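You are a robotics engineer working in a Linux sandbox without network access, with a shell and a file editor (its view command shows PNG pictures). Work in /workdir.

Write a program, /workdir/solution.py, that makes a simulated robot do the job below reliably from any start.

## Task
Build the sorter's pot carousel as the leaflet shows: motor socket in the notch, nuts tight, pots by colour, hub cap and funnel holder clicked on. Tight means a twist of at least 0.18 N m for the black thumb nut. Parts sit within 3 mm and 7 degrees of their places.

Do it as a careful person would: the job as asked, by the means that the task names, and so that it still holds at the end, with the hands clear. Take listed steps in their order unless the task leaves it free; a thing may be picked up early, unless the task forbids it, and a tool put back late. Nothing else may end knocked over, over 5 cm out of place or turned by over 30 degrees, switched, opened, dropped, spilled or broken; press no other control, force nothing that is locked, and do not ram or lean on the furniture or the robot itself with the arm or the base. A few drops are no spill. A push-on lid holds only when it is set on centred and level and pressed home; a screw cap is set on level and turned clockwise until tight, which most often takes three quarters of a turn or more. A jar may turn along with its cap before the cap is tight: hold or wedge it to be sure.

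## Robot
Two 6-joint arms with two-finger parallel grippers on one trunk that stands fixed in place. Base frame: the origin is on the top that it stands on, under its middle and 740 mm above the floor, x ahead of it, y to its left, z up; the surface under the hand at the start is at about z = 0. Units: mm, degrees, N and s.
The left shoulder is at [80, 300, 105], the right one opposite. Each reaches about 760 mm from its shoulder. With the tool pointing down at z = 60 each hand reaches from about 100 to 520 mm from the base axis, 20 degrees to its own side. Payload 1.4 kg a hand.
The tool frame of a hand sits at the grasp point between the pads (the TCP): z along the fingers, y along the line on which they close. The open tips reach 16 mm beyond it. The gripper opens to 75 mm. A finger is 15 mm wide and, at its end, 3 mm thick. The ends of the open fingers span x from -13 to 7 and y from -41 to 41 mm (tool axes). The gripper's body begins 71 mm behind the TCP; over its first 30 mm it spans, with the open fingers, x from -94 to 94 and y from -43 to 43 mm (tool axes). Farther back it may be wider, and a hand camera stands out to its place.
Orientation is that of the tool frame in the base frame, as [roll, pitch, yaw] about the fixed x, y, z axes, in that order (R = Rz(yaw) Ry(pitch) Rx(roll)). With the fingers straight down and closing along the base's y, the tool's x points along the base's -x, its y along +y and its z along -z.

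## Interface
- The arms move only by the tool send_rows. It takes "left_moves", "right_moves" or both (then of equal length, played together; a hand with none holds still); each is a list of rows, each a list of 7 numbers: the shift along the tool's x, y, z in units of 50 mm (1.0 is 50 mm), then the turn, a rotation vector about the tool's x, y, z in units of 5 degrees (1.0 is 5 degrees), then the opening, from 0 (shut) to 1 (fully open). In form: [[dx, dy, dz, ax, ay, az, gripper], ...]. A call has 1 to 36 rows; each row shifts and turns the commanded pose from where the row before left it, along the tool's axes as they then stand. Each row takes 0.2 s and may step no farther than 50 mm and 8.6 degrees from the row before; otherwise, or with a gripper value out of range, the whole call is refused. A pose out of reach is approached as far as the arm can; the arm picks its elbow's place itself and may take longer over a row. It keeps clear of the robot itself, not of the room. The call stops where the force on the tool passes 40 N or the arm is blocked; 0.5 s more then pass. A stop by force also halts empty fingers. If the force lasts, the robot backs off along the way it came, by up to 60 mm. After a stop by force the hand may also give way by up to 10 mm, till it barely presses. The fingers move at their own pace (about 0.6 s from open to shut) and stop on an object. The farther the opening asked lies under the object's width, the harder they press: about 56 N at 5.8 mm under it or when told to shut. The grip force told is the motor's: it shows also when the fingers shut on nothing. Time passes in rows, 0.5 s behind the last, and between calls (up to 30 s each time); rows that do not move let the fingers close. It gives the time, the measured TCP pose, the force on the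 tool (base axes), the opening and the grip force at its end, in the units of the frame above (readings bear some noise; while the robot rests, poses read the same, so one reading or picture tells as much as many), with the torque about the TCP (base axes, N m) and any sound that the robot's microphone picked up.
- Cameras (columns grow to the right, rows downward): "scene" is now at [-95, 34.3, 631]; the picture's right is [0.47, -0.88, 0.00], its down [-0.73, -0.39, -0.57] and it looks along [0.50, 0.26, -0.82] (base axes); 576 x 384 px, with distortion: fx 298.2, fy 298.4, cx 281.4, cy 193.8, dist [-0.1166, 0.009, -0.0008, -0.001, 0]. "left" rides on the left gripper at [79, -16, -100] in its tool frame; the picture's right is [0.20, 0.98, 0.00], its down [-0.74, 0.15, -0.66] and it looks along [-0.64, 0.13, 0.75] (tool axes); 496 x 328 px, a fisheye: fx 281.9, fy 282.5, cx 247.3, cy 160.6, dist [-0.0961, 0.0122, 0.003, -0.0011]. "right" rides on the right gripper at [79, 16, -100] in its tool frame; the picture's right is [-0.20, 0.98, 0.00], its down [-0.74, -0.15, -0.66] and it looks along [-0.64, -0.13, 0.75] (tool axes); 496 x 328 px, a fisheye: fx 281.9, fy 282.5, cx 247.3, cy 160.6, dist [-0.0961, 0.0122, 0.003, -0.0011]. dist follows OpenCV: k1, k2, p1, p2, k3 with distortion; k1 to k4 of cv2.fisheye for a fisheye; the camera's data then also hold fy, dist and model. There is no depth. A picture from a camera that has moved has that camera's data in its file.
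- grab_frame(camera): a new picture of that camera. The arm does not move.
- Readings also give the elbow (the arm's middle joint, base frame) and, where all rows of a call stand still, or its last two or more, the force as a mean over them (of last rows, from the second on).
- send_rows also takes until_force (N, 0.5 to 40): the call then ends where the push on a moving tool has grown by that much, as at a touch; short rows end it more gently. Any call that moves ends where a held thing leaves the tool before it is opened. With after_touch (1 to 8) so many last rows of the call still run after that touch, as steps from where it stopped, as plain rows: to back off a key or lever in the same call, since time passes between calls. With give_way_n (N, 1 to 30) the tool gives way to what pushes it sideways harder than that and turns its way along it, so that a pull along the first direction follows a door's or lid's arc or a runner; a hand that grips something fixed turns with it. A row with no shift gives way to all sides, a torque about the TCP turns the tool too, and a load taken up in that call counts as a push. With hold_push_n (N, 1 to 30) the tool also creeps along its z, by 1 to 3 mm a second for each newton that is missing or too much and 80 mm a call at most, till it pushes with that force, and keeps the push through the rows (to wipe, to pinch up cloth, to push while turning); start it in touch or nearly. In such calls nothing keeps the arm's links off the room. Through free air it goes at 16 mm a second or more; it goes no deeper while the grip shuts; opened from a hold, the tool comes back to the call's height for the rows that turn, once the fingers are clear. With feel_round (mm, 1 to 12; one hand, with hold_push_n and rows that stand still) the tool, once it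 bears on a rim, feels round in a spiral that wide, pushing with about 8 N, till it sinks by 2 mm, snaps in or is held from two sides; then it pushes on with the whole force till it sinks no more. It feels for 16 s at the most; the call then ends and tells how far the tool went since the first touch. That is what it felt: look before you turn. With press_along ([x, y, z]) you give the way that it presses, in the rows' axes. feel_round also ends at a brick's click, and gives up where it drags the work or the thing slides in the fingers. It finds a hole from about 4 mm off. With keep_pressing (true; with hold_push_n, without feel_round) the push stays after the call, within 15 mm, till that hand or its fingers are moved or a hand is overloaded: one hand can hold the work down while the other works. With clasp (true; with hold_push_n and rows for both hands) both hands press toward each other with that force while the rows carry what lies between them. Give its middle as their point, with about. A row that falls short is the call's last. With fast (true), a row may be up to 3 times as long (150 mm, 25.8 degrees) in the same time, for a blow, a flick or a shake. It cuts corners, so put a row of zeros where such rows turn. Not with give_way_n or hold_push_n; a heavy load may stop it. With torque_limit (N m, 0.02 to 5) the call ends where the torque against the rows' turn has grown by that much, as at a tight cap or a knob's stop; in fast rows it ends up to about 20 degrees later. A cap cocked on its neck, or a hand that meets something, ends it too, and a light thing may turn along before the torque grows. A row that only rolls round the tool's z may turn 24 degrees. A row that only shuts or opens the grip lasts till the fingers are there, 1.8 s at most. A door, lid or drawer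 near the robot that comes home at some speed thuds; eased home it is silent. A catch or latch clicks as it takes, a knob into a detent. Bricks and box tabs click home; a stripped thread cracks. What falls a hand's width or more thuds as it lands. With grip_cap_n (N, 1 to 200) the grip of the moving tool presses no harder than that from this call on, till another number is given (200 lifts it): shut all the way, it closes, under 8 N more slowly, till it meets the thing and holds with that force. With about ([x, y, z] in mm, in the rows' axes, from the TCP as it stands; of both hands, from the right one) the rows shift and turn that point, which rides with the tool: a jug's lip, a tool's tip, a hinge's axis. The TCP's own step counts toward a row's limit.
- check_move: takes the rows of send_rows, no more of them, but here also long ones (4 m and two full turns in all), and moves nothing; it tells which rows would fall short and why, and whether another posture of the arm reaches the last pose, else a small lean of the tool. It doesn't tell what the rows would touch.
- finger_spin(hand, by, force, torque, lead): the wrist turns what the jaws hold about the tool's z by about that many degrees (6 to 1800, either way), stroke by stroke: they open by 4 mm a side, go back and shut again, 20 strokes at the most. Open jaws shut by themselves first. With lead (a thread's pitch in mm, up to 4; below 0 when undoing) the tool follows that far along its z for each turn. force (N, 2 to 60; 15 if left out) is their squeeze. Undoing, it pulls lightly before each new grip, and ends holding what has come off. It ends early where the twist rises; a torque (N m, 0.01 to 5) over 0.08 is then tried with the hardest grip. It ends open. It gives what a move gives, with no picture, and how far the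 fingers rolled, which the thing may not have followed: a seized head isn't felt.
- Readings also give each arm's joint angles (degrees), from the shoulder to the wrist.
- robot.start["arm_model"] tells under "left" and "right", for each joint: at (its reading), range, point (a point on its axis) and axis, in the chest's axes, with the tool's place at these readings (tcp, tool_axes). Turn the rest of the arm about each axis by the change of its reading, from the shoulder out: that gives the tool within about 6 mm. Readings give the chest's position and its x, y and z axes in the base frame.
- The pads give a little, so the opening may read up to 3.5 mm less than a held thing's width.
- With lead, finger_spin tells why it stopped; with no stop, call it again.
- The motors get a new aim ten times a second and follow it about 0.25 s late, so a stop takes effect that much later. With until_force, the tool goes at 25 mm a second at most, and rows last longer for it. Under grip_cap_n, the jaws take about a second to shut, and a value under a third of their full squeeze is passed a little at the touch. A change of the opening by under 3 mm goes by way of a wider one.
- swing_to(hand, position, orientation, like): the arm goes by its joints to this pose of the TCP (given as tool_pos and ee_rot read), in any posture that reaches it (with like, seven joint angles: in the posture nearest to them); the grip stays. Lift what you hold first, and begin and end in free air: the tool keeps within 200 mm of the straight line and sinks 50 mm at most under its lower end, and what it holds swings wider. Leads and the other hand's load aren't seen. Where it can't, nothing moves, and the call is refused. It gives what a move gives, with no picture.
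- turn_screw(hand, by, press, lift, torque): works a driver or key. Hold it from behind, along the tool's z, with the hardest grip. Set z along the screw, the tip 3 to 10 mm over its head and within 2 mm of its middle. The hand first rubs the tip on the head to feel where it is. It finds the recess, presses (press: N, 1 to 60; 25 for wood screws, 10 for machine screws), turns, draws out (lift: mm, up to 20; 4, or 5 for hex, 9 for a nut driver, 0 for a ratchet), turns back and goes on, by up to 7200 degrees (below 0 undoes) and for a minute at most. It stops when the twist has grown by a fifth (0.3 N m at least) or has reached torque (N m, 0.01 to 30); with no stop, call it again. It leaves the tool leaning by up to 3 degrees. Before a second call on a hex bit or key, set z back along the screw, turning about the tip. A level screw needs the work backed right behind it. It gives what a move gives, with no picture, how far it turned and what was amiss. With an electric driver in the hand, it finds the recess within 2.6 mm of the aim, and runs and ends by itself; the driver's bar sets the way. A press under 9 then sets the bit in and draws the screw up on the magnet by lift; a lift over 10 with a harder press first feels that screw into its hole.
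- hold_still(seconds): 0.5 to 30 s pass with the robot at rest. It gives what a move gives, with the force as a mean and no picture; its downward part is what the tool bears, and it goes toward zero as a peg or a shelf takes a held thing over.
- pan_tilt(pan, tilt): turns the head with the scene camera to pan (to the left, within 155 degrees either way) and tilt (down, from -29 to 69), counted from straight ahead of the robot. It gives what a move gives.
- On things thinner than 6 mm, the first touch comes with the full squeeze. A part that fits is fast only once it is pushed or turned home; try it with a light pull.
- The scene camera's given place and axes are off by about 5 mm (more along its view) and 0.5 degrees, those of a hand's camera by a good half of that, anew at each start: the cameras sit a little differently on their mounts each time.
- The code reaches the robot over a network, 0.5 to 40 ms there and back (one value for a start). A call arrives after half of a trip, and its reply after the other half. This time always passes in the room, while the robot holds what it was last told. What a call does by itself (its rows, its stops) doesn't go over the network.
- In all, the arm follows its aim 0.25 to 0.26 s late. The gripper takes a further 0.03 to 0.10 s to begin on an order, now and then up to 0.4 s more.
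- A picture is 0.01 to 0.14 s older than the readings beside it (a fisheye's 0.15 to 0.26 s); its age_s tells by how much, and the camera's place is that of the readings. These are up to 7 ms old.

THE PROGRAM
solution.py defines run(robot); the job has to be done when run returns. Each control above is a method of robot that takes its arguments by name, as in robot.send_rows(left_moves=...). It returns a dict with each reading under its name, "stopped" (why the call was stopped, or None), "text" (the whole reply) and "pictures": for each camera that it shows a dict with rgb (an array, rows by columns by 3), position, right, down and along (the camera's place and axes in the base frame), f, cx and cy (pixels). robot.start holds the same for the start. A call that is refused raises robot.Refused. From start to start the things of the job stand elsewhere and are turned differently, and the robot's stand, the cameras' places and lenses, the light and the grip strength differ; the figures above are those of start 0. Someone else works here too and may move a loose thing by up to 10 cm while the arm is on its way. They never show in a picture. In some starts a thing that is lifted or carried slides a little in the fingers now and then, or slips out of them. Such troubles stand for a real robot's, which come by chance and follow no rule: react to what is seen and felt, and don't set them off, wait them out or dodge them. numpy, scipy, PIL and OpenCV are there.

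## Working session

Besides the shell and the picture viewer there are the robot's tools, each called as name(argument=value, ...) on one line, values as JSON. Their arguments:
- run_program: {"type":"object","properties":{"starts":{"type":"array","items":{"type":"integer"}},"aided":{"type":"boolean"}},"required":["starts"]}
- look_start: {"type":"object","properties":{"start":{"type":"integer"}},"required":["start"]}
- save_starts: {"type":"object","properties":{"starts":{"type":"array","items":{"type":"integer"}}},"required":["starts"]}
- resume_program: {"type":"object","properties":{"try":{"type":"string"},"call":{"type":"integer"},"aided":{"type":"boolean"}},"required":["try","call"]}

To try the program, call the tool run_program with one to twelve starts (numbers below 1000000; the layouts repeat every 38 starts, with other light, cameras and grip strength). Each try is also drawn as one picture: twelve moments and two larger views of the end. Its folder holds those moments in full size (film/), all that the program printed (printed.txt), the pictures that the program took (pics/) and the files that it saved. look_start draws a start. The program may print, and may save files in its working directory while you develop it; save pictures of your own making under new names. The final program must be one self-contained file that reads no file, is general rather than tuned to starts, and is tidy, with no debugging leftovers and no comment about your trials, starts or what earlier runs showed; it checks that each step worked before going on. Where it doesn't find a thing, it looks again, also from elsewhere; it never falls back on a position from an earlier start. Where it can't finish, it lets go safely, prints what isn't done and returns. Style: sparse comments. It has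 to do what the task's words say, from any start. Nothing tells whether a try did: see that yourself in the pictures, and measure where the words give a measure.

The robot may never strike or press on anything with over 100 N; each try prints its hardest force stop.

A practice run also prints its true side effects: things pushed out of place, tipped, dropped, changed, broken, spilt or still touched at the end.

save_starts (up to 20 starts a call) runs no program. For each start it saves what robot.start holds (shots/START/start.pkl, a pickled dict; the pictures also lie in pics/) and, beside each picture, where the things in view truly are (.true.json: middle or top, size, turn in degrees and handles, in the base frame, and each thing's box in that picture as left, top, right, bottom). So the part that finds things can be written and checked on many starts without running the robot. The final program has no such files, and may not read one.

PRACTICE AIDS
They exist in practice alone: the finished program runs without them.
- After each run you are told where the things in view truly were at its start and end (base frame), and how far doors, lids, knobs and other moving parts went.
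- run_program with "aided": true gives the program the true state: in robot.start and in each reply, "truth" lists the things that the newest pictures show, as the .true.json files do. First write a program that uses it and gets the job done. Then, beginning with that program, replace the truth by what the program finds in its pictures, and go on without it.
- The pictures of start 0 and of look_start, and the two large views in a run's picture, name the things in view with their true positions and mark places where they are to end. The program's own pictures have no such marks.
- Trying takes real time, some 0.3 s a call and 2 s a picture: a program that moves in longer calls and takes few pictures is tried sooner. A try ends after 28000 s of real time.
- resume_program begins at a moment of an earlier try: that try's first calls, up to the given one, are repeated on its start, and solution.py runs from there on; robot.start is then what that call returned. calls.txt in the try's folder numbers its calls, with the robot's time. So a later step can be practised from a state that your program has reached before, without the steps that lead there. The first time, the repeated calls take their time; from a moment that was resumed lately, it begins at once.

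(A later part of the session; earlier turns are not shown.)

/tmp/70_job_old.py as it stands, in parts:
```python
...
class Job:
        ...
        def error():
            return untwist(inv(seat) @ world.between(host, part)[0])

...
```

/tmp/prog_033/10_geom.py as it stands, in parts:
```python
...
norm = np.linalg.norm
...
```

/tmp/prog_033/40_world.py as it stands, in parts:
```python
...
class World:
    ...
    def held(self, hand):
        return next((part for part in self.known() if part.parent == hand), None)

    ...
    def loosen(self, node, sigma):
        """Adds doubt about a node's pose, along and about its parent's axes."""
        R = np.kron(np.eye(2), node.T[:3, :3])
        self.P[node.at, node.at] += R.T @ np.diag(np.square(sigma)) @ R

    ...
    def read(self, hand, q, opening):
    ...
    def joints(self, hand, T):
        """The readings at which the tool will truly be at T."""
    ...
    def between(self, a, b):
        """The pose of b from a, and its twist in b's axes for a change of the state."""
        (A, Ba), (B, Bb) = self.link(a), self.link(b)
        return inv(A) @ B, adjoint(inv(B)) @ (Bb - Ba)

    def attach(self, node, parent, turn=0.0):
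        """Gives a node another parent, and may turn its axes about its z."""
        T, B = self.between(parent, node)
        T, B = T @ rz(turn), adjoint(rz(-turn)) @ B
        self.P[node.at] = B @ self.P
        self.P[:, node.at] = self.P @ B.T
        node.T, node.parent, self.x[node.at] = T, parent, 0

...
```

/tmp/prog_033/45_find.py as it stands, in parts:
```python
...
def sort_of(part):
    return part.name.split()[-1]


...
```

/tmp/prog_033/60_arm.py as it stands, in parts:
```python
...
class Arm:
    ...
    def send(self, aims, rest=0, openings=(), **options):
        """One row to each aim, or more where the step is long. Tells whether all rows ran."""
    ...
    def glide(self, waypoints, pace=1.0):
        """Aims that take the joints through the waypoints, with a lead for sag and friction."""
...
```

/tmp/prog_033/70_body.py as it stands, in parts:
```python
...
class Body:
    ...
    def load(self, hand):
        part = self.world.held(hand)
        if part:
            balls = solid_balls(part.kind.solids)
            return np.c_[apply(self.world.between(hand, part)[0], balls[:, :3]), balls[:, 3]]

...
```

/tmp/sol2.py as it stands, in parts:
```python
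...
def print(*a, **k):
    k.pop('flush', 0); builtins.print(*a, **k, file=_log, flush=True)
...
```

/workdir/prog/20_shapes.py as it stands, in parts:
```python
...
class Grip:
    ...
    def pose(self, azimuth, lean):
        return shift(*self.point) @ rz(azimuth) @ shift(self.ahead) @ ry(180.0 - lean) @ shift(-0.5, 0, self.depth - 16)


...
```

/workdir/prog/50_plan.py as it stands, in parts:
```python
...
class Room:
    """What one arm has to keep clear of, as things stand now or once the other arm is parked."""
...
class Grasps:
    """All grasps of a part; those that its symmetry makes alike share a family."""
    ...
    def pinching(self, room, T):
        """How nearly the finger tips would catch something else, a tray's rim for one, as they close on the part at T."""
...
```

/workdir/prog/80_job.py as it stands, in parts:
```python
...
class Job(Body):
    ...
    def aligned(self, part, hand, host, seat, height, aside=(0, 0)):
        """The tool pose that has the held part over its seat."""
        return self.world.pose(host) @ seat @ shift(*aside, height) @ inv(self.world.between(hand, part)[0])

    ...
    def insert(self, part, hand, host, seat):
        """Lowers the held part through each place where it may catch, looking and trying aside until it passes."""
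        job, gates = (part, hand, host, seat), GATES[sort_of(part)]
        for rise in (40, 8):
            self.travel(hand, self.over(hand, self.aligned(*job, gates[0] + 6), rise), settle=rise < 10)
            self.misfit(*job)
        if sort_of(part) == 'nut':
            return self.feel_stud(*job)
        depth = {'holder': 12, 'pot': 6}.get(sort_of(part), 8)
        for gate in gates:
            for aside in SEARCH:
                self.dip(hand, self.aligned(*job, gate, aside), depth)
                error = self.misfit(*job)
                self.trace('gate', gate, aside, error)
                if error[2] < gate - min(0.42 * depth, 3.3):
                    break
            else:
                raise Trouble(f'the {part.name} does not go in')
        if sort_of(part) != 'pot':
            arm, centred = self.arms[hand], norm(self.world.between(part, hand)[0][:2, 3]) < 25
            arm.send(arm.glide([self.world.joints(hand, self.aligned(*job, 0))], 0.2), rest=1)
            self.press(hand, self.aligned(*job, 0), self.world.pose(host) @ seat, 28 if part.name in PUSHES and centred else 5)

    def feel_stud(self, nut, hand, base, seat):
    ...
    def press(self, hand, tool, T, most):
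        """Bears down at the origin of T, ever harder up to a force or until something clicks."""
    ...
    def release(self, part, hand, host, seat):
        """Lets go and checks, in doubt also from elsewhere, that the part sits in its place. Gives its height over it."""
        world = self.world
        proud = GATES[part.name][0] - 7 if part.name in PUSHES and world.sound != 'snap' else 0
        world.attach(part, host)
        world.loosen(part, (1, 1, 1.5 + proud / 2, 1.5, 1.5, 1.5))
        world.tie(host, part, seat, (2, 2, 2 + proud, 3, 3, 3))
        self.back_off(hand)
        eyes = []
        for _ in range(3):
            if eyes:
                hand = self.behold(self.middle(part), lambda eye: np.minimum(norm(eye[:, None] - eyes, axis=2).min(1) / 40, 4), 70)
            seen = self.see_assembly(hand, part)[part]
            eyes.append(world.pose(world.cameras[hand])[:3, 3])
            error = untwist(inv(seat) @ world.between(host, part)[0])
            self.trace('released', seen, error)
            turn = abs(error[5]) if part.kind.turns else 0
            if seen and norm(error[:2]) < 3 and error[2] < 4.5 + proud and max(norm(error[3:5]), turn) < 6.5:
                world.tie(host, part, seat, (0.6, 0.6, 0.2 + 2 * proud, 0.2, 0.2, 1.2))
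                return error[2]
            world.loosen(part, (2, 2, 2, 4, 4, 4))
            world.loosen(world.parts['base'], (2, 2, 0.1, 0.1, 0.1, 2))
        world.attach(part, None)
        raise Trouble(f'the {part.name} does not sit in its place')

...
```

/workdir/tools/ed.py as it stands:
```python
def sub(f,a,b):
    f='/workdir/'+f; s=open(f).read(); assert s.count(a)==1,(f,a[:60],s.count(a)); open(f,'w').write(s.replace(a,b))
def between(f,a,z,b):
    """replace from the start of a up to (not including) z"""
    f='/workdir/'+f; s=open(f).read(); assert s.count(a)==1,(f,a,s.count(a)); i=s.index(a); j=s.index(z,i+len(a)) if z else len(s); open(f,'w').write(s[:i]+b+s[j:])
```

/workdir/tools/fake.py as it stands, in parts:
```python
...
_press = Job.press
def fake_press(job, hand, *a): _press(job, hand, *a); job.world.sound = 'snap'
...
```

```bash
cd /workdir && export OMP_NUM_THREADS=1 OPENBLAS_NUM_THREADS=1; cat > /tmp/e.py <<'EOF'
exec(open('/workdir/tools/ed.py').read())
sub('prog/80_job.py',"""        if sort_of(part) != 'pot':
            arm, centred = self.arms[hand], norm(self.world.between(part, hand)[0][:2, 3]) < 25
            arm.send(arm.glide([self.world.joints(hand, self.aligned(*job, 0))], 0.2), rest=1)
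            self.press(""","""        arm, centred = self.arms[hand], norm(self.world.between(part, hand)[0][:2, 3]) < 25
        arm.send(arm.glide([self.world.joints(hand, self.aligned(*job, 0))], 0.2), rest=1)
        if sort_of(part) not in ('pot', 'funnel'):  # these sit off the middle of what carries them, which a push would tip
            self.press(""")
sub('prog/80_job.py',"{'holder': 12, 'pot': 6}","{'holder': 12, 'pot': 6.5}")
sub('prog/80_job.py',"""        world.attach(part, host)
        world.loosen(part, (1, 1, 1.5 + proud / 2, 1.5, 1.5, 1.5))
""","""        high, askew, tip = (2.5, 3.6, 4) if sort_of(part) == 'pot' else (4.5 + proud, 6.5, 1.5)
        world.attach(part, host)
        world.loosen(part, (1, 1, 1.5 + proud / 2, tip, tip, 1.5))
""")
sub('prog/80_job.py',"error[2] < 4.5 + proud and max(norm(error[3:5]), turn) < 6.5","error[2] < high and max(norm(error[3:5]), turn) < askew")
EOF
python3 /tmp/e.py; cat tools/fake.py; sed -n 60,158p prog/40_world.py
```

```text
"""kinematic stand-in: python3 tools/fake.py 0-37 [seed] [v]"""
exec(open('/workdir/tools/lib.py').read())
import traceback
_s = open('/workdir/prog/10_geom.py').read(); exec(_s[_s.index('def ik('):_s.index('def slack')].replace('def ik', 'def ik2').replace('0.985', '0.9995'))
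class Fake:
    class Refused(Exception): pass
    def __init__(s, n):
        s.start = pickle.load(open(f'/workdir/shots/{n % 38}/start.pkl', 'rb')); s.t = s.n = 0; s.notes = []
        s.q = {h: np.delete(s.start[h + '_joint angles'], 2) for h in SIDE}; s.cmd = {h: fk(h, s.q[h]) for h in SIDE}; s.open = dict.fromkeys(SIDE, 75.)
    def reply(s, stopped=None, text=''):
        s.n += 1; r = dict(stopped=stopped, text=text)
        for h in SIDE: r.update({h + '_joint angles': np.insert(s.q[h], 2, 0), h + '_tool_pos': fk(h, s.q[h])[:3, 3], h + '_opening': s.open[h], h + '_ft_torque': 0})
        return r
    def width(s, h):
        w = s.job.world; T = w.pose(h)
        if w.held(h): return w.opening[h]
        best = [(norm(apply(inv(T) @ w.pose(p), g.point)[:2] * (.4, 1)) + max(abs(apply(inv(T) @ w.pose(p), g.point)[2] - 16 + g.depth) - 2, 0), g.width) for p in w.known() for g in p.kind.grips]
        d, width = min(best); return width - .8 if d < 15 else 0
    def send_rows(s, left_moves=None, right_moves=None, fast=False, torque_limit=None):
        h, rows = ('left', left_moves) if left_moves else ('right', right_moves); k = 3 if fast else 1; job = s.job; qs = []
        assert 1 <= len(rows) <= 36
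        if any(norm(r[:3]) > k or norm(r[3:6]) * 5 > 8.6 * k for r in rows): s.notes.append('REFUSED'); raise s.Refused('step')
        s.t += .5 + .2 * len(rows)
        for r in rows:
            T = s.cmd[h] @ twist(np.multiply(r[:6], (50, 50, 50, 5, 5, 5))); q = ik2(h, T)
            if slack(q) < 0: s.notes.append(f'short {q.round()} {traceback.extract_stack()[-3].name}'); return s.reply(text='short')
            s.cmd[h] = T; s.open[h] = r[6] * 75 if r[6] > .33 or r[6] * 75 > s.open[h] else max(r[6] * 75, s.width(h))
            s.q[h] = q - job.arms[h].sag(q); qs.append(s.q[h])
        caller = [f.name for f in traceback.extract_stack()]
        if 'travel' in caller or 'back_off' in caller:
            tips, rest = Room(job.world, h).clearance(np.array(qs), s.open[h], job.load(h) if 'travel' in caller else None)
            if rest.min() < -1.5 or tips.min() < -4: s.notes.append(f'graze {tips.min():.0f} {rest.min():.0f} row {np.argmin(np.minimum(tips, rest))}/{len(qs)} {job.now} {"<".join(c for c in caller[-3:-7:-1])}')
        if torque_limit and not fast and untwist(job.world.between(job.world.parts['base'], job.world.parts[job.now])[0])[2] < 67.05: return s.reply('torque')
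        return s.reply()
    def swing_to(s, hand, position, like, orientation):
        q = np.delete(like, 2); s.cmd[hand] = fk(hand, q); s.q[hand] = q - s.job.arms[hand].sag(q); s.t += .8; return s.reply()
def fake_look(job, hand, *wanted):
    job.view = type('V', (), dict(camera=hand))(); w = job.world; f = w.parts['funnel']
    if f.parent is None and 85 < tilt(w.pose(f)) < 125:
        T = w.pose(f); c = apply(T, np.array([0, 0, 23.])); yaw = np.degrees(np.arctan2(T[1, 2], T[0, 2]))
        w.put(f, resting(f.kind.shape, shift(*c) @ rz(yaw) @ ry(73.3) @ shift(0, 0, -23), floor_at(w, c)[0]), np.ones(6))
    return {p: .9 for p in w.known()}
def fake_survey(job):
    for name, T in job.truth.items(): job.world.put(job.world.parts[name], T, np.ones(6) * .01)
    w, rng = job.world, np.random.default_rng(1)
    for p in w.parts.values():
        while p.T is None:
            at = np.r_[rng.uniform(110, 330), w.pose(w.parts['plate'])[1, 3] + (rng.uniform(350, 600) if 'pot' in p.name or p.name == 'cap' else rng.uniform(-120, 80)), 14]
            if Room(w, 'left').distance(at[None, None], (Room(w, 'left').solids[:, 5] > 2.1))[0, 0] > 42 and norm(floor_at(w, at)[1]) > 28: w.put(p, shift(*at[:2], floor_at(w, at)[0]), np.ones(6) * .01)
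    job.park(*SIDE)
    if 'left' in job.world.hands: job.travel('left', INWARD); job.park('left')
_release = Job.release
def release(job, part, hand, host, seat):
    w = job.world; w.put(part, inv(w.pose(hand)) @ w.pose(host) @ seat, np.ones(6) * .01, hand); return _release(job, part, hand, host, seat)
Job.release = release
_press = Job.press
def fake_press(job, hand, *a): _press(job, hand, *a); job.world.sound = 'snap'
def fake_stud(job, *a): job.dip(a[1], job.aligned(*a, 6.5), 4)
Job.feel_stud = fake_stud
def label_votes(world, view, motor):
    eye = world.pose(world.cameras[view.camera])[:3, 3]; sides = -(world.pose(motor) @ rz(np.arange(4) * 90))[:, :3, 1]
    return ramp(unit(eye - world.pose(motor)[:3, 3] - (0, 0, 20)) @ sides.T, .15, .33) * (4, -4, -4, -4)
def find(*a, **k): return True
def tr(job, *a):
    if VERB: print('  ', *a)
    if a[0] == 'leg': job.robot.notes.append(a[1].replace(' ', '')[:3] + ':' + a[2][0].upper() + '+' * a[3]) if a[3] or a[2] != 'left' else None
    if a[0] == 'stroke': job.robot.notes.append(f'{a[1][0]}{a[2]:.0f}')
    if a[0] == 'TROUBLE': job.robot.notes.append(f'!{a[1]} [{">".join(f.name for f in traceback.extract_tb(a[1].__traceback__)[1:])}]')
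Body.look, Body.survey, Body.trace, Job.press = fake_look, fake_survey, tr, fake_press
Body.mark = lambda job, name: setattr(job, 'now', name)
Body.shake_off = lambda job, *a: False
def make(n, seed=0):
    rng = np.random.default_rng(n * 100 + seed); r = Fake(n); job = r.job = Job(r); job.now = 'start'; job.truth = all_truth(n)
    for h, k in job.world.arm.items():
        job.world.x[k:k + 6] = rng.normal(0, OFFSETS) * (seed > 0); job.world.x[job.world.feet[h].at][:3] += rng.normal(0, (7, 6, 2)) * (seed > 0)
    job.world.P *= 1e-6
    return job
_path = Room.path
def path(room, start, goal, opening, load, margin):
    t = time.process_time(); r = _path(room, start, goal, opening, load, margin); g = room.clearance(np.array([start, goal]), opening, load)
    if r is None and margin < 10 or time.process_time() - t > 2.5: print('   PATH', room.hand, r and len(r), round(time.process_time() - t, 1), start.round(), goal.round(), room.tool(start)[:3, 3].round(), room.tool(goal)[:3, 3].round(), np.round(g).T.ravel(), load is not None)
    return r
Room.path = path
VERB = len(sys.argv) > 3
if __name__ == '__main__' and len(sys.argv) > 1:
    for n in ([k for a in sys.argv[1].split(',') for k in range(int(a.split('-')[0]), int(a.split('-')[-1]) + 1)]):
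        job = make(n, int(sys.argv[2]) if len(sys.argv) > 2 else 0); t = time.process_time()
        try: job.build()
        except Exception as e: job.robot.notes.append('CRASH ' + traceback.format_exc()[-400:])
        notes = [x for k, x in enumerate(job.robot.notes) if x not in job.robot.notes[:k] or len(x) < 9]
        print(n, len(job.done), f'{job.robot.t:.0f}s cpu {time.process_time() - t:.0f}', '; '.join(notes), flush=True)
        """Adds doubt about a node's pose, along and about its parent's axes."""
        R = np.kron(np.eye(2), node.T[:3, :3])
        self.P[node.at, node.at] += R.T @ np.diag(np.square(sigma)) @ R

    def renewed(self, hand, q):
        """The state's slice for an arm's play, and the share of it that is new once the arm has moved to q."""
        moved = np.abs(q - self.q.get(hand, q))
        fresh = np.minimum(0.5 * np.minimum(np.maximum(moved - 0.08, 0) / 0.6, 1) + moved.max() / 40, 1)
        return slice(self.arm[hand] + 12, self.arm[hand] + 18), fresh

    def read(self, hand, q, opening):
        play, fresh = self.renewed(hand, q)
        keep = np.sqrt(1 - fresh)
        self.x[play] *= keep
        self.P[play] *= keep[:, None]
        self.P[:, play] *= keep
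        self.P[play, play] += np.diag(fresh * PLAY ** 2)
        self.q[hand], self.opening[hand] = q, opening

    def errors(self, hand, q):
        """The matrix that gives true minus read joint angles from the state."""
        part, E = self.held(hand), np.zeros((6, len(self.x)))
        torque = gravity(hand, q, part.kind.mass if part else 0.0)
        E[:, self.arm[hand]:self.arm[hand] + 18] = np.c_[np.eye(6), np.diag(torque), np.eye(6)]
        return E

    def true_joints(self, hand, q=None):
        q = self.q[hand] if q is None else q
        return q + self.errors(hand, q) @ self.x

    def joints(self, hand, T):
        """The readings at which the tool will truly be at T."""
        q, x = ik(hand, inv(self.root(hand)) @ T), self.x.copy()
        if np.isnan(q).any():
            raise Trouble('a pose is out of reach')
        guess = q - self.errors(hand, q) @ x
        play, fresh = self.renewed(hand, guess)
        x[play] *= np.sqrt(1 - fresh)
        return within_range(hand, q - self.errors(hand, guess) @ x)

    def root(self, hand):
        return self.pose(self.feet[hand]) @ inv(self.feet[hand].T)

    def link(self, node):
        """A node's pose in the room, and its twist for a change of the state."""
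        if node is None:
            return np.eye(4), np.zeros((6, len(self.x)))
        if isinstance(node, str):
            E, root = self.errors(node, self.q[node]), self.root(node)
            q = self.q[node] + E @ self.x
            return root @ fk(node, q), self.link(self.feet[node])[1] + adjoint(root) @ jacobian(node, q, 0) @ E
        T, B = self.link(node.parent)
        T = T @ node.T @ twist(self.x[node.at])
        B[:, node.at] += adjoint(T)
        return T, B

    def pose(self, node):
        if isinstance(node, str):
            return self.root(node) @ fk(node, self.true_joints(node))
        return np.eye(4) if node is None else self.pose(node.parent) @ node.T @ twist(self.x[node.at])

    def between(self, a, b):
        """The pose of b from a, and its twist in b's axes for a change of the state."""
        (A, Ba), (B, Bb) = self.link(a), self.link(b)
        return inv(A) @ B, adjoint(inv(B)) @ (Bb - Ba)

    def attach(self, node, parent, turn=0.0):
        """Gives a node another parent, and may turn its axes about its z."""
        T, B = self.between(parent, node)
        T, B = T @ rz(turn), adjoint(rz(-turn)) @ B
        self.P[node.at] = B @ self.P
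        self.P[:, node.at] = self.P @ B.T
        node.T, node.parent, self.x[node.at] = T, parent, 0

    def update(self, a, b, T, H, push=np.zeros(6)):
        """Takes in that b lies at T from a, with the information H."""
        before = self.x.copy()
        for _ in range(3):
            now, B = self.between(a, b)
            PB = self.P @ B.T
            gain = PB @ inv(np.eye(6) + H @ B @ PB)
            self.x = before + gain @ (H @ (untwist(inv(now) @ T) + B @ (self.x - before)) + push)
        self.P -= gain @ H @ PB.T
        self.P = (self.P + self.P.T) / 2

    def tie(self, a, b, T, sigma):
        """Takes in that b lies at T from a, with these doubts along and about a's axes."""
        R = np.kron(np.eye(2), T[:3, :3])
        self.update(a, b, T, R.T @ np.diag(1 / np.square(sigma)) @ R)

    def centre(self, part, hand, point):
        """Takes in that the shut fingers have brought a point of the part, and its axis, into their middle."""
        T = self.between(hand, part)[0]
        n = T[1, :3]
        J = np.array([np.r_[n, np.radians(np.cross(point, n))] / 0.3, np.r_[0, 0, 0, np.cross((0, 0, 1), n)] / 1.5])
        off = np.array([apply(T, point)[1] / 0.3, np.degrees(n[2]) / 1.5])
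        self.update(hand, part, T, J.T @ J, -J.T @ off)

    def camera(self, view):
```

```bash
cd /workdir && export OMP_NUM_THREADS=1 OPENBLAS_NUM_THREADS=1; cat > /tmp/e.py <<'EOF'
exec(open('/workdir/tools/ed.py').read())
sub('tools/fake.py',"def fake_press(job, hand, *a): _press(job, hand, *a); job.world.sound = 'snap'","""def fake_press(job, hand, *a):
    _press(job, hand, *a)
    if not job.world.held(hand): job.world.sound = 'snap'
_next_leg = next_leg
def next_leg(world, part, *a):
    r = _next_leg(world, part, *a); G = Grasps(part); k = np.argmin(norm(G.pose - r[2], axis=(1, 2)))
    p = G.pinching(Room(world, r[0], [part], parked=True), world.pose(part))[k]
    if p > .25 or r[1].cost > 1.4: JOB[0].robot.notes.append(f'<{part.name[:5]} pinch {p:.2f} grip {part.kind.grips.index(r[1])}>')
    return r
JOB = [None]""")
sub('tools/fake.py',"job = r.job = Job(r); job.now","job = r.job = JOB[0] = Job(r); job.now")
EOF
python3 /tmp/e.py; cat tools/fakeall; tools/fakeall 1 2>&1 | cut -c1-230
```

```text
#!/bin/bash
cd /workdir; export OMP_NUM_THREADS=1 OPENBLAS_NUM_THREADS=1
(timeout 560 python3 tools/fake.py 0-18 $1 > /tmp/f1.txt 2>&1 &  timeout 560 python3 tools/fake.py 19-37 $1 > /tmp/f2.txt 2>&1; wait)
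cat /tmp/f1.txt /tmp/f2.txt | sed -E 's/(mot|pla|fir|sec|cap|blu|gre|yel|red|hol|fun|tur):R(;|$) ?//g' | grep -E "${2:-.}" | cut -c1-260
0 12 782s cpu 15 l38; l142; hol:L+; <funne pinch 0.60 grip 0>
1 12 781s cpu 14 l38; l142; <funne pinch 0.50 grip 0>
2 12 751s cpu 13 l38; l142; <cap pinch 0.02 grip 1>
3 12 775s cpu 14 r45; r105; 
4 12 829s cpu 16 l38; l75; hol:R+; graze -4 8 row 0/5 holder back_off<set_down<advance<mount; fun:R+; graze -6 33 row 0/18 funnel travel<set_down<advance<mount
5 12 767s cpu 13 l38; l142
6 12 813s cpu 15 l38; l142; hol:L+
7 12 773s cpu 23 l38; sec:R+; l135; <holde pinch 0.14 grip 2>; 
8 12 874s cpu 20 l38; sec:R+; l90; hol:R+; fun:R+
9 12 886s cpu 32 <first pinch 0.56 grip 0>; l38; sec:R+; l142; hol:R+; <funne pinch 0.59 grip 0>; fun:R+
10 12 786s cpu 15 l38; sec:R+; l142
11 12 747s cpu 20 l38; l142; 
12 12 820s cpu 17 l38; l142; hol:R+; graze -4 8 row 0/5 holder back_off<set_down<advance<mount
13 12 781s cpu 15 graze 4 -2 row 2/13 first nut settle<travel<approach<pick; l38; l142; hol:R+; graze -4 8 row 0/5 holder back_off<set_down<advance<mount
14 12 867s cpu 28 pla:R+; graze -6 10 row 0/5 plate back_off<set_down<advance<mount; l38; sec:R+; l142; hol:R+
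15 12 792s cpu 14 l38; l142; <cap pinch 0.00 grip 1>; fun:R+; graze -6 33 row 0/17 funnel travel<set_down<advance<mount
16 12 773s cpu 13 r38; r112; 
17 12 834s cpu 15 graze -4 3 row 0/5 first nut back_off<release<release<advance; l38; l120; hol:R+; 
18 12 774s cpu 13 r38; <secon pinch 0.26 grip 0>; r142; 
19 12 763s cpu 13 l38; l142
20 12 772s cpu 15 r38; <secon pinch 0.26 grip 0>; r105; 
21 12 868s cpu 30 pla:R+; graze -6 10 row 1/5 plate back_off<set_down<advance<mount; l38; sec:R+; l142; fun:R+; graze -5 46 row 0/10 funnel travel<set_down<advance<mount
22 12 824s cpu 24 pla:R+; graze -6 10 row 0/5 plate back_off<set_down<advance<mount; r45; r142; <cap pinch 0.00 grip 1>; hol:R+; 
23 12 821s cpu 19 l38; l142; hol:L+; <funne pinch 0.50 grip 0>
24 12 902s cpu 46 pla:R+; graze -4 11 row 0/5 plate back_off<set_down<advance<mount; l38; l142; hol:R+; fun:R+
25 10 747s cpu 17 l38; l142; hol:L+; graze -5 8 row 0/5 holder back_off<set_down<advance<mount; !no hand can press the holder home [advance>push_home]; CRASH         ~~~~~~~~~^^
  File "/workdir/prog/80_job.py", line 431, in build
    self.mount(self.world.parts[name])
    ~~~~~~~~~~^^^^^^^^^^^^^^^^^^^^^^^^
  File "/workdir/prog/80_job.py", line 421, in mount
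    raise Trouble(f'the {part.name} could not be mounted ({troubles[-1] if troubles else "it takes too many steps"})')
Trouble: the holder could not be mounted (no hand can press the holder home)
26 12 790s cpu 24 l38; r142; hol:R+; 
27 12 817s cpu 26 pla:R+; graze -6 10 row 0/5 plate back_off<set_down<advance<mount; l38; sec:R+; l142; 
28 12 744s cpu 13 l38; l142
29 12 846s cpu 32 pla:R+; graze -6 10 row 0/5 plate back_off<set_down<advance<mount; l38; l142; hol:R+; 
30 12 891s cpu 46 l38; sec:R+; l142; hol:L+; graze -5 8 row 0/5 holder back_off<set_down<advance<mount; fun:L+
31 12 761s cpu 12 l38; l142
32 12 768s cpu 12 l38; l75
33 12 775s cpu 13 l38; l98; fun:R+; graze -7 44 row 0/16 funnel travel<set_down<advance<mount
34 12 798s cpu 15 l38; l142; hol:L+; graze -4 8 row 0/5 holder back_off<set_down<advance<mount
35 12 762s cpu 18 <plate pinch 0.17 grip 9>; r38; l142; 
36 12 826s cpu 33 l38; sec:R+; l142; hol:L+; graze -5 8 row 0/5 holder back_off<set_down<advance<mount; <holde pinch 0.00 grip 2>
37 12 876s cpu 28 pla:R+; graze -6 10 row 0/5 plate back_off<set_down<advance<mount; l38; sec:R+; l142; hol:R+; 
```

```bash
cd /workdir && grep -vE "look|settle|whirled|turn " runs/026_start62/log.txt | cut -c1-150 | sed -n 1,60p | grep -nE "CK|leg|TROUBLE|gripped|find" | head -40; python3 - <<'EOF'
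import json
d=json.load(open('/workdir/shots/24/pics/000_scene.true.json'));d=d if isinstance(d,list) else d.get('things',d)
for x in d: print(x['name'],x.get('centre'),x.get('yaw'),x.get('tilt'))
EOF
```

```text
1:  find basket scene [ 343. -432.   40.] yaw -0 tilt 0
2:  find leaflet scene [580. 154. 140.] yaw -0 tilt 27
3:  find base scene [348. 158.  93.] yaw -166 tilt 0
4:  find plate scene [349. -97.   4.] yaw 90 tilt 0
5:  find white tray scene [ 349. -130.   20.] yaw 0 tilt 0
6:  find grey tray scene [348. 422.   4.] yaw 1 tilt 0
7:  find basket scene [ 345. -433.   40.] yaw 0 tilt 0
8:  find leaflet scene [581. 154. 141.] yaw -1 tilt 28
9:  find plate scene [343. -96.  14.] yaw 90 tilt 0
10:  find turntable scene [386. 466.  15.] yaw 0 tilt 0
11:  find base scene [348. 157.  93.] yaw -166 tilt 0
12:  find holder scene [ 437. -130.   12.] yaw -10 tilt 0
13:  find funnel scene [ 578. -153.   23.] yaw -73 tilt 177
14:  find blue pot scene [235. 324.  20.] yaw 0 tilt 6
15:  find green pot scene [ 95. 487.  18.] yaw -0 tilt 0
16:  find yellow pot scene [319. 322.  21.] yaw -7 tilt 0
17:  find red pot scene [368. 737.  18.] yaw 0 tilt 0
18:  find cap scene [398. 338.  12.] yaw 0 tilt 0
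19:  find motor scene [264. -43.  52.] yaw -1 tilt 1
20:  find first nut scene [181. -30.   7.] yaw 3 tilt 0
21:  find second nut scene [ 213. -182.   10.] yaw -1 tilt 12
22:CK 20 motor  t=30 cpu=38 real=140
23:  find motor right [264. -42.  52.] yaw -1 tilt 1
25:[22] leg motor left False
26:  find motor left [259. -40.  53.] yaw -90 tilt 0
27:[33] gripped 20.3 20.5
31:CK 48 plate  t=120 cpu=45 real=247
32:[48] leg plate right True
33:[62] gripped 41.0 42
34:[72] leg plate left False
36:[73] TROUBLE the right arm was stopped
37:[73] leg plate left False
38:[84] gripped 41.0 42
44:CK 107 first nut  t=259 cpu=61 real=435
45:[107] leg first nut left False
46:[117] gripped 24.6 25.5
54:CK 225 second nut  t=562 cpu=74 real=851
55:[225] leg second nut left False
56:[237] gripped 24.2 25.5
57:[241] TROUBLE the base is not where it was
carousel base [348.0, 155.0, 94.0] -166.0 0
stepper motor [258.0, -41.0, 53.0] -90.0 0
motor plate [342.0, -98.0, 15.0] -90.0 0
turntable [386.0, 460.0, 15.0] -89.0 0
red sorting pot [181.0, 421.0, 18.0] 165.0 0
yellow sorting pot [319.0, 318.0, 22.0] -119.0 0
green sorting pot [98.0, 484.0, 18.0] 155.0 0
blue sorting pot [235.0, 320.0, 22.0] -16.0 0
feed funnel [576.0, -156.0, 23.0] 39.0 180
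black thumb nut [181.0, -31.0, 7.0] 114.0 0
black thumb nut [211.0, -182.0, 13.0] 90.0 0
hub cap [400.0, 336.0, 12.0] -72.0 0
funnel holder [434.0, -133.0, 14.0] -11.0 0
grey pot tray [349.0, 418.0, 5.0] -89.0 0
teal club t-shirt [331.0, -442.0, 39.0] None None
shirt basket [340.0, -432.0, 40.0] 180.0 0
```

```bash
cd /workdir; ls; wc -l prog/*.py
```

```text
dev
go
mk
pics
prog
runs
shots
solution.py
src
start0
tools
view
   181 prog/10_geom.py
   240 prog/20_shapes.py
   227 prog/30_view.py
   220 prog/40_world.py
   271 prog/45_find.py
   306 prog/50_plan.py
   112 prog/60_arm.py
   243 prog/70_body.py
   457 prog/80_job.py
  2257 total
```

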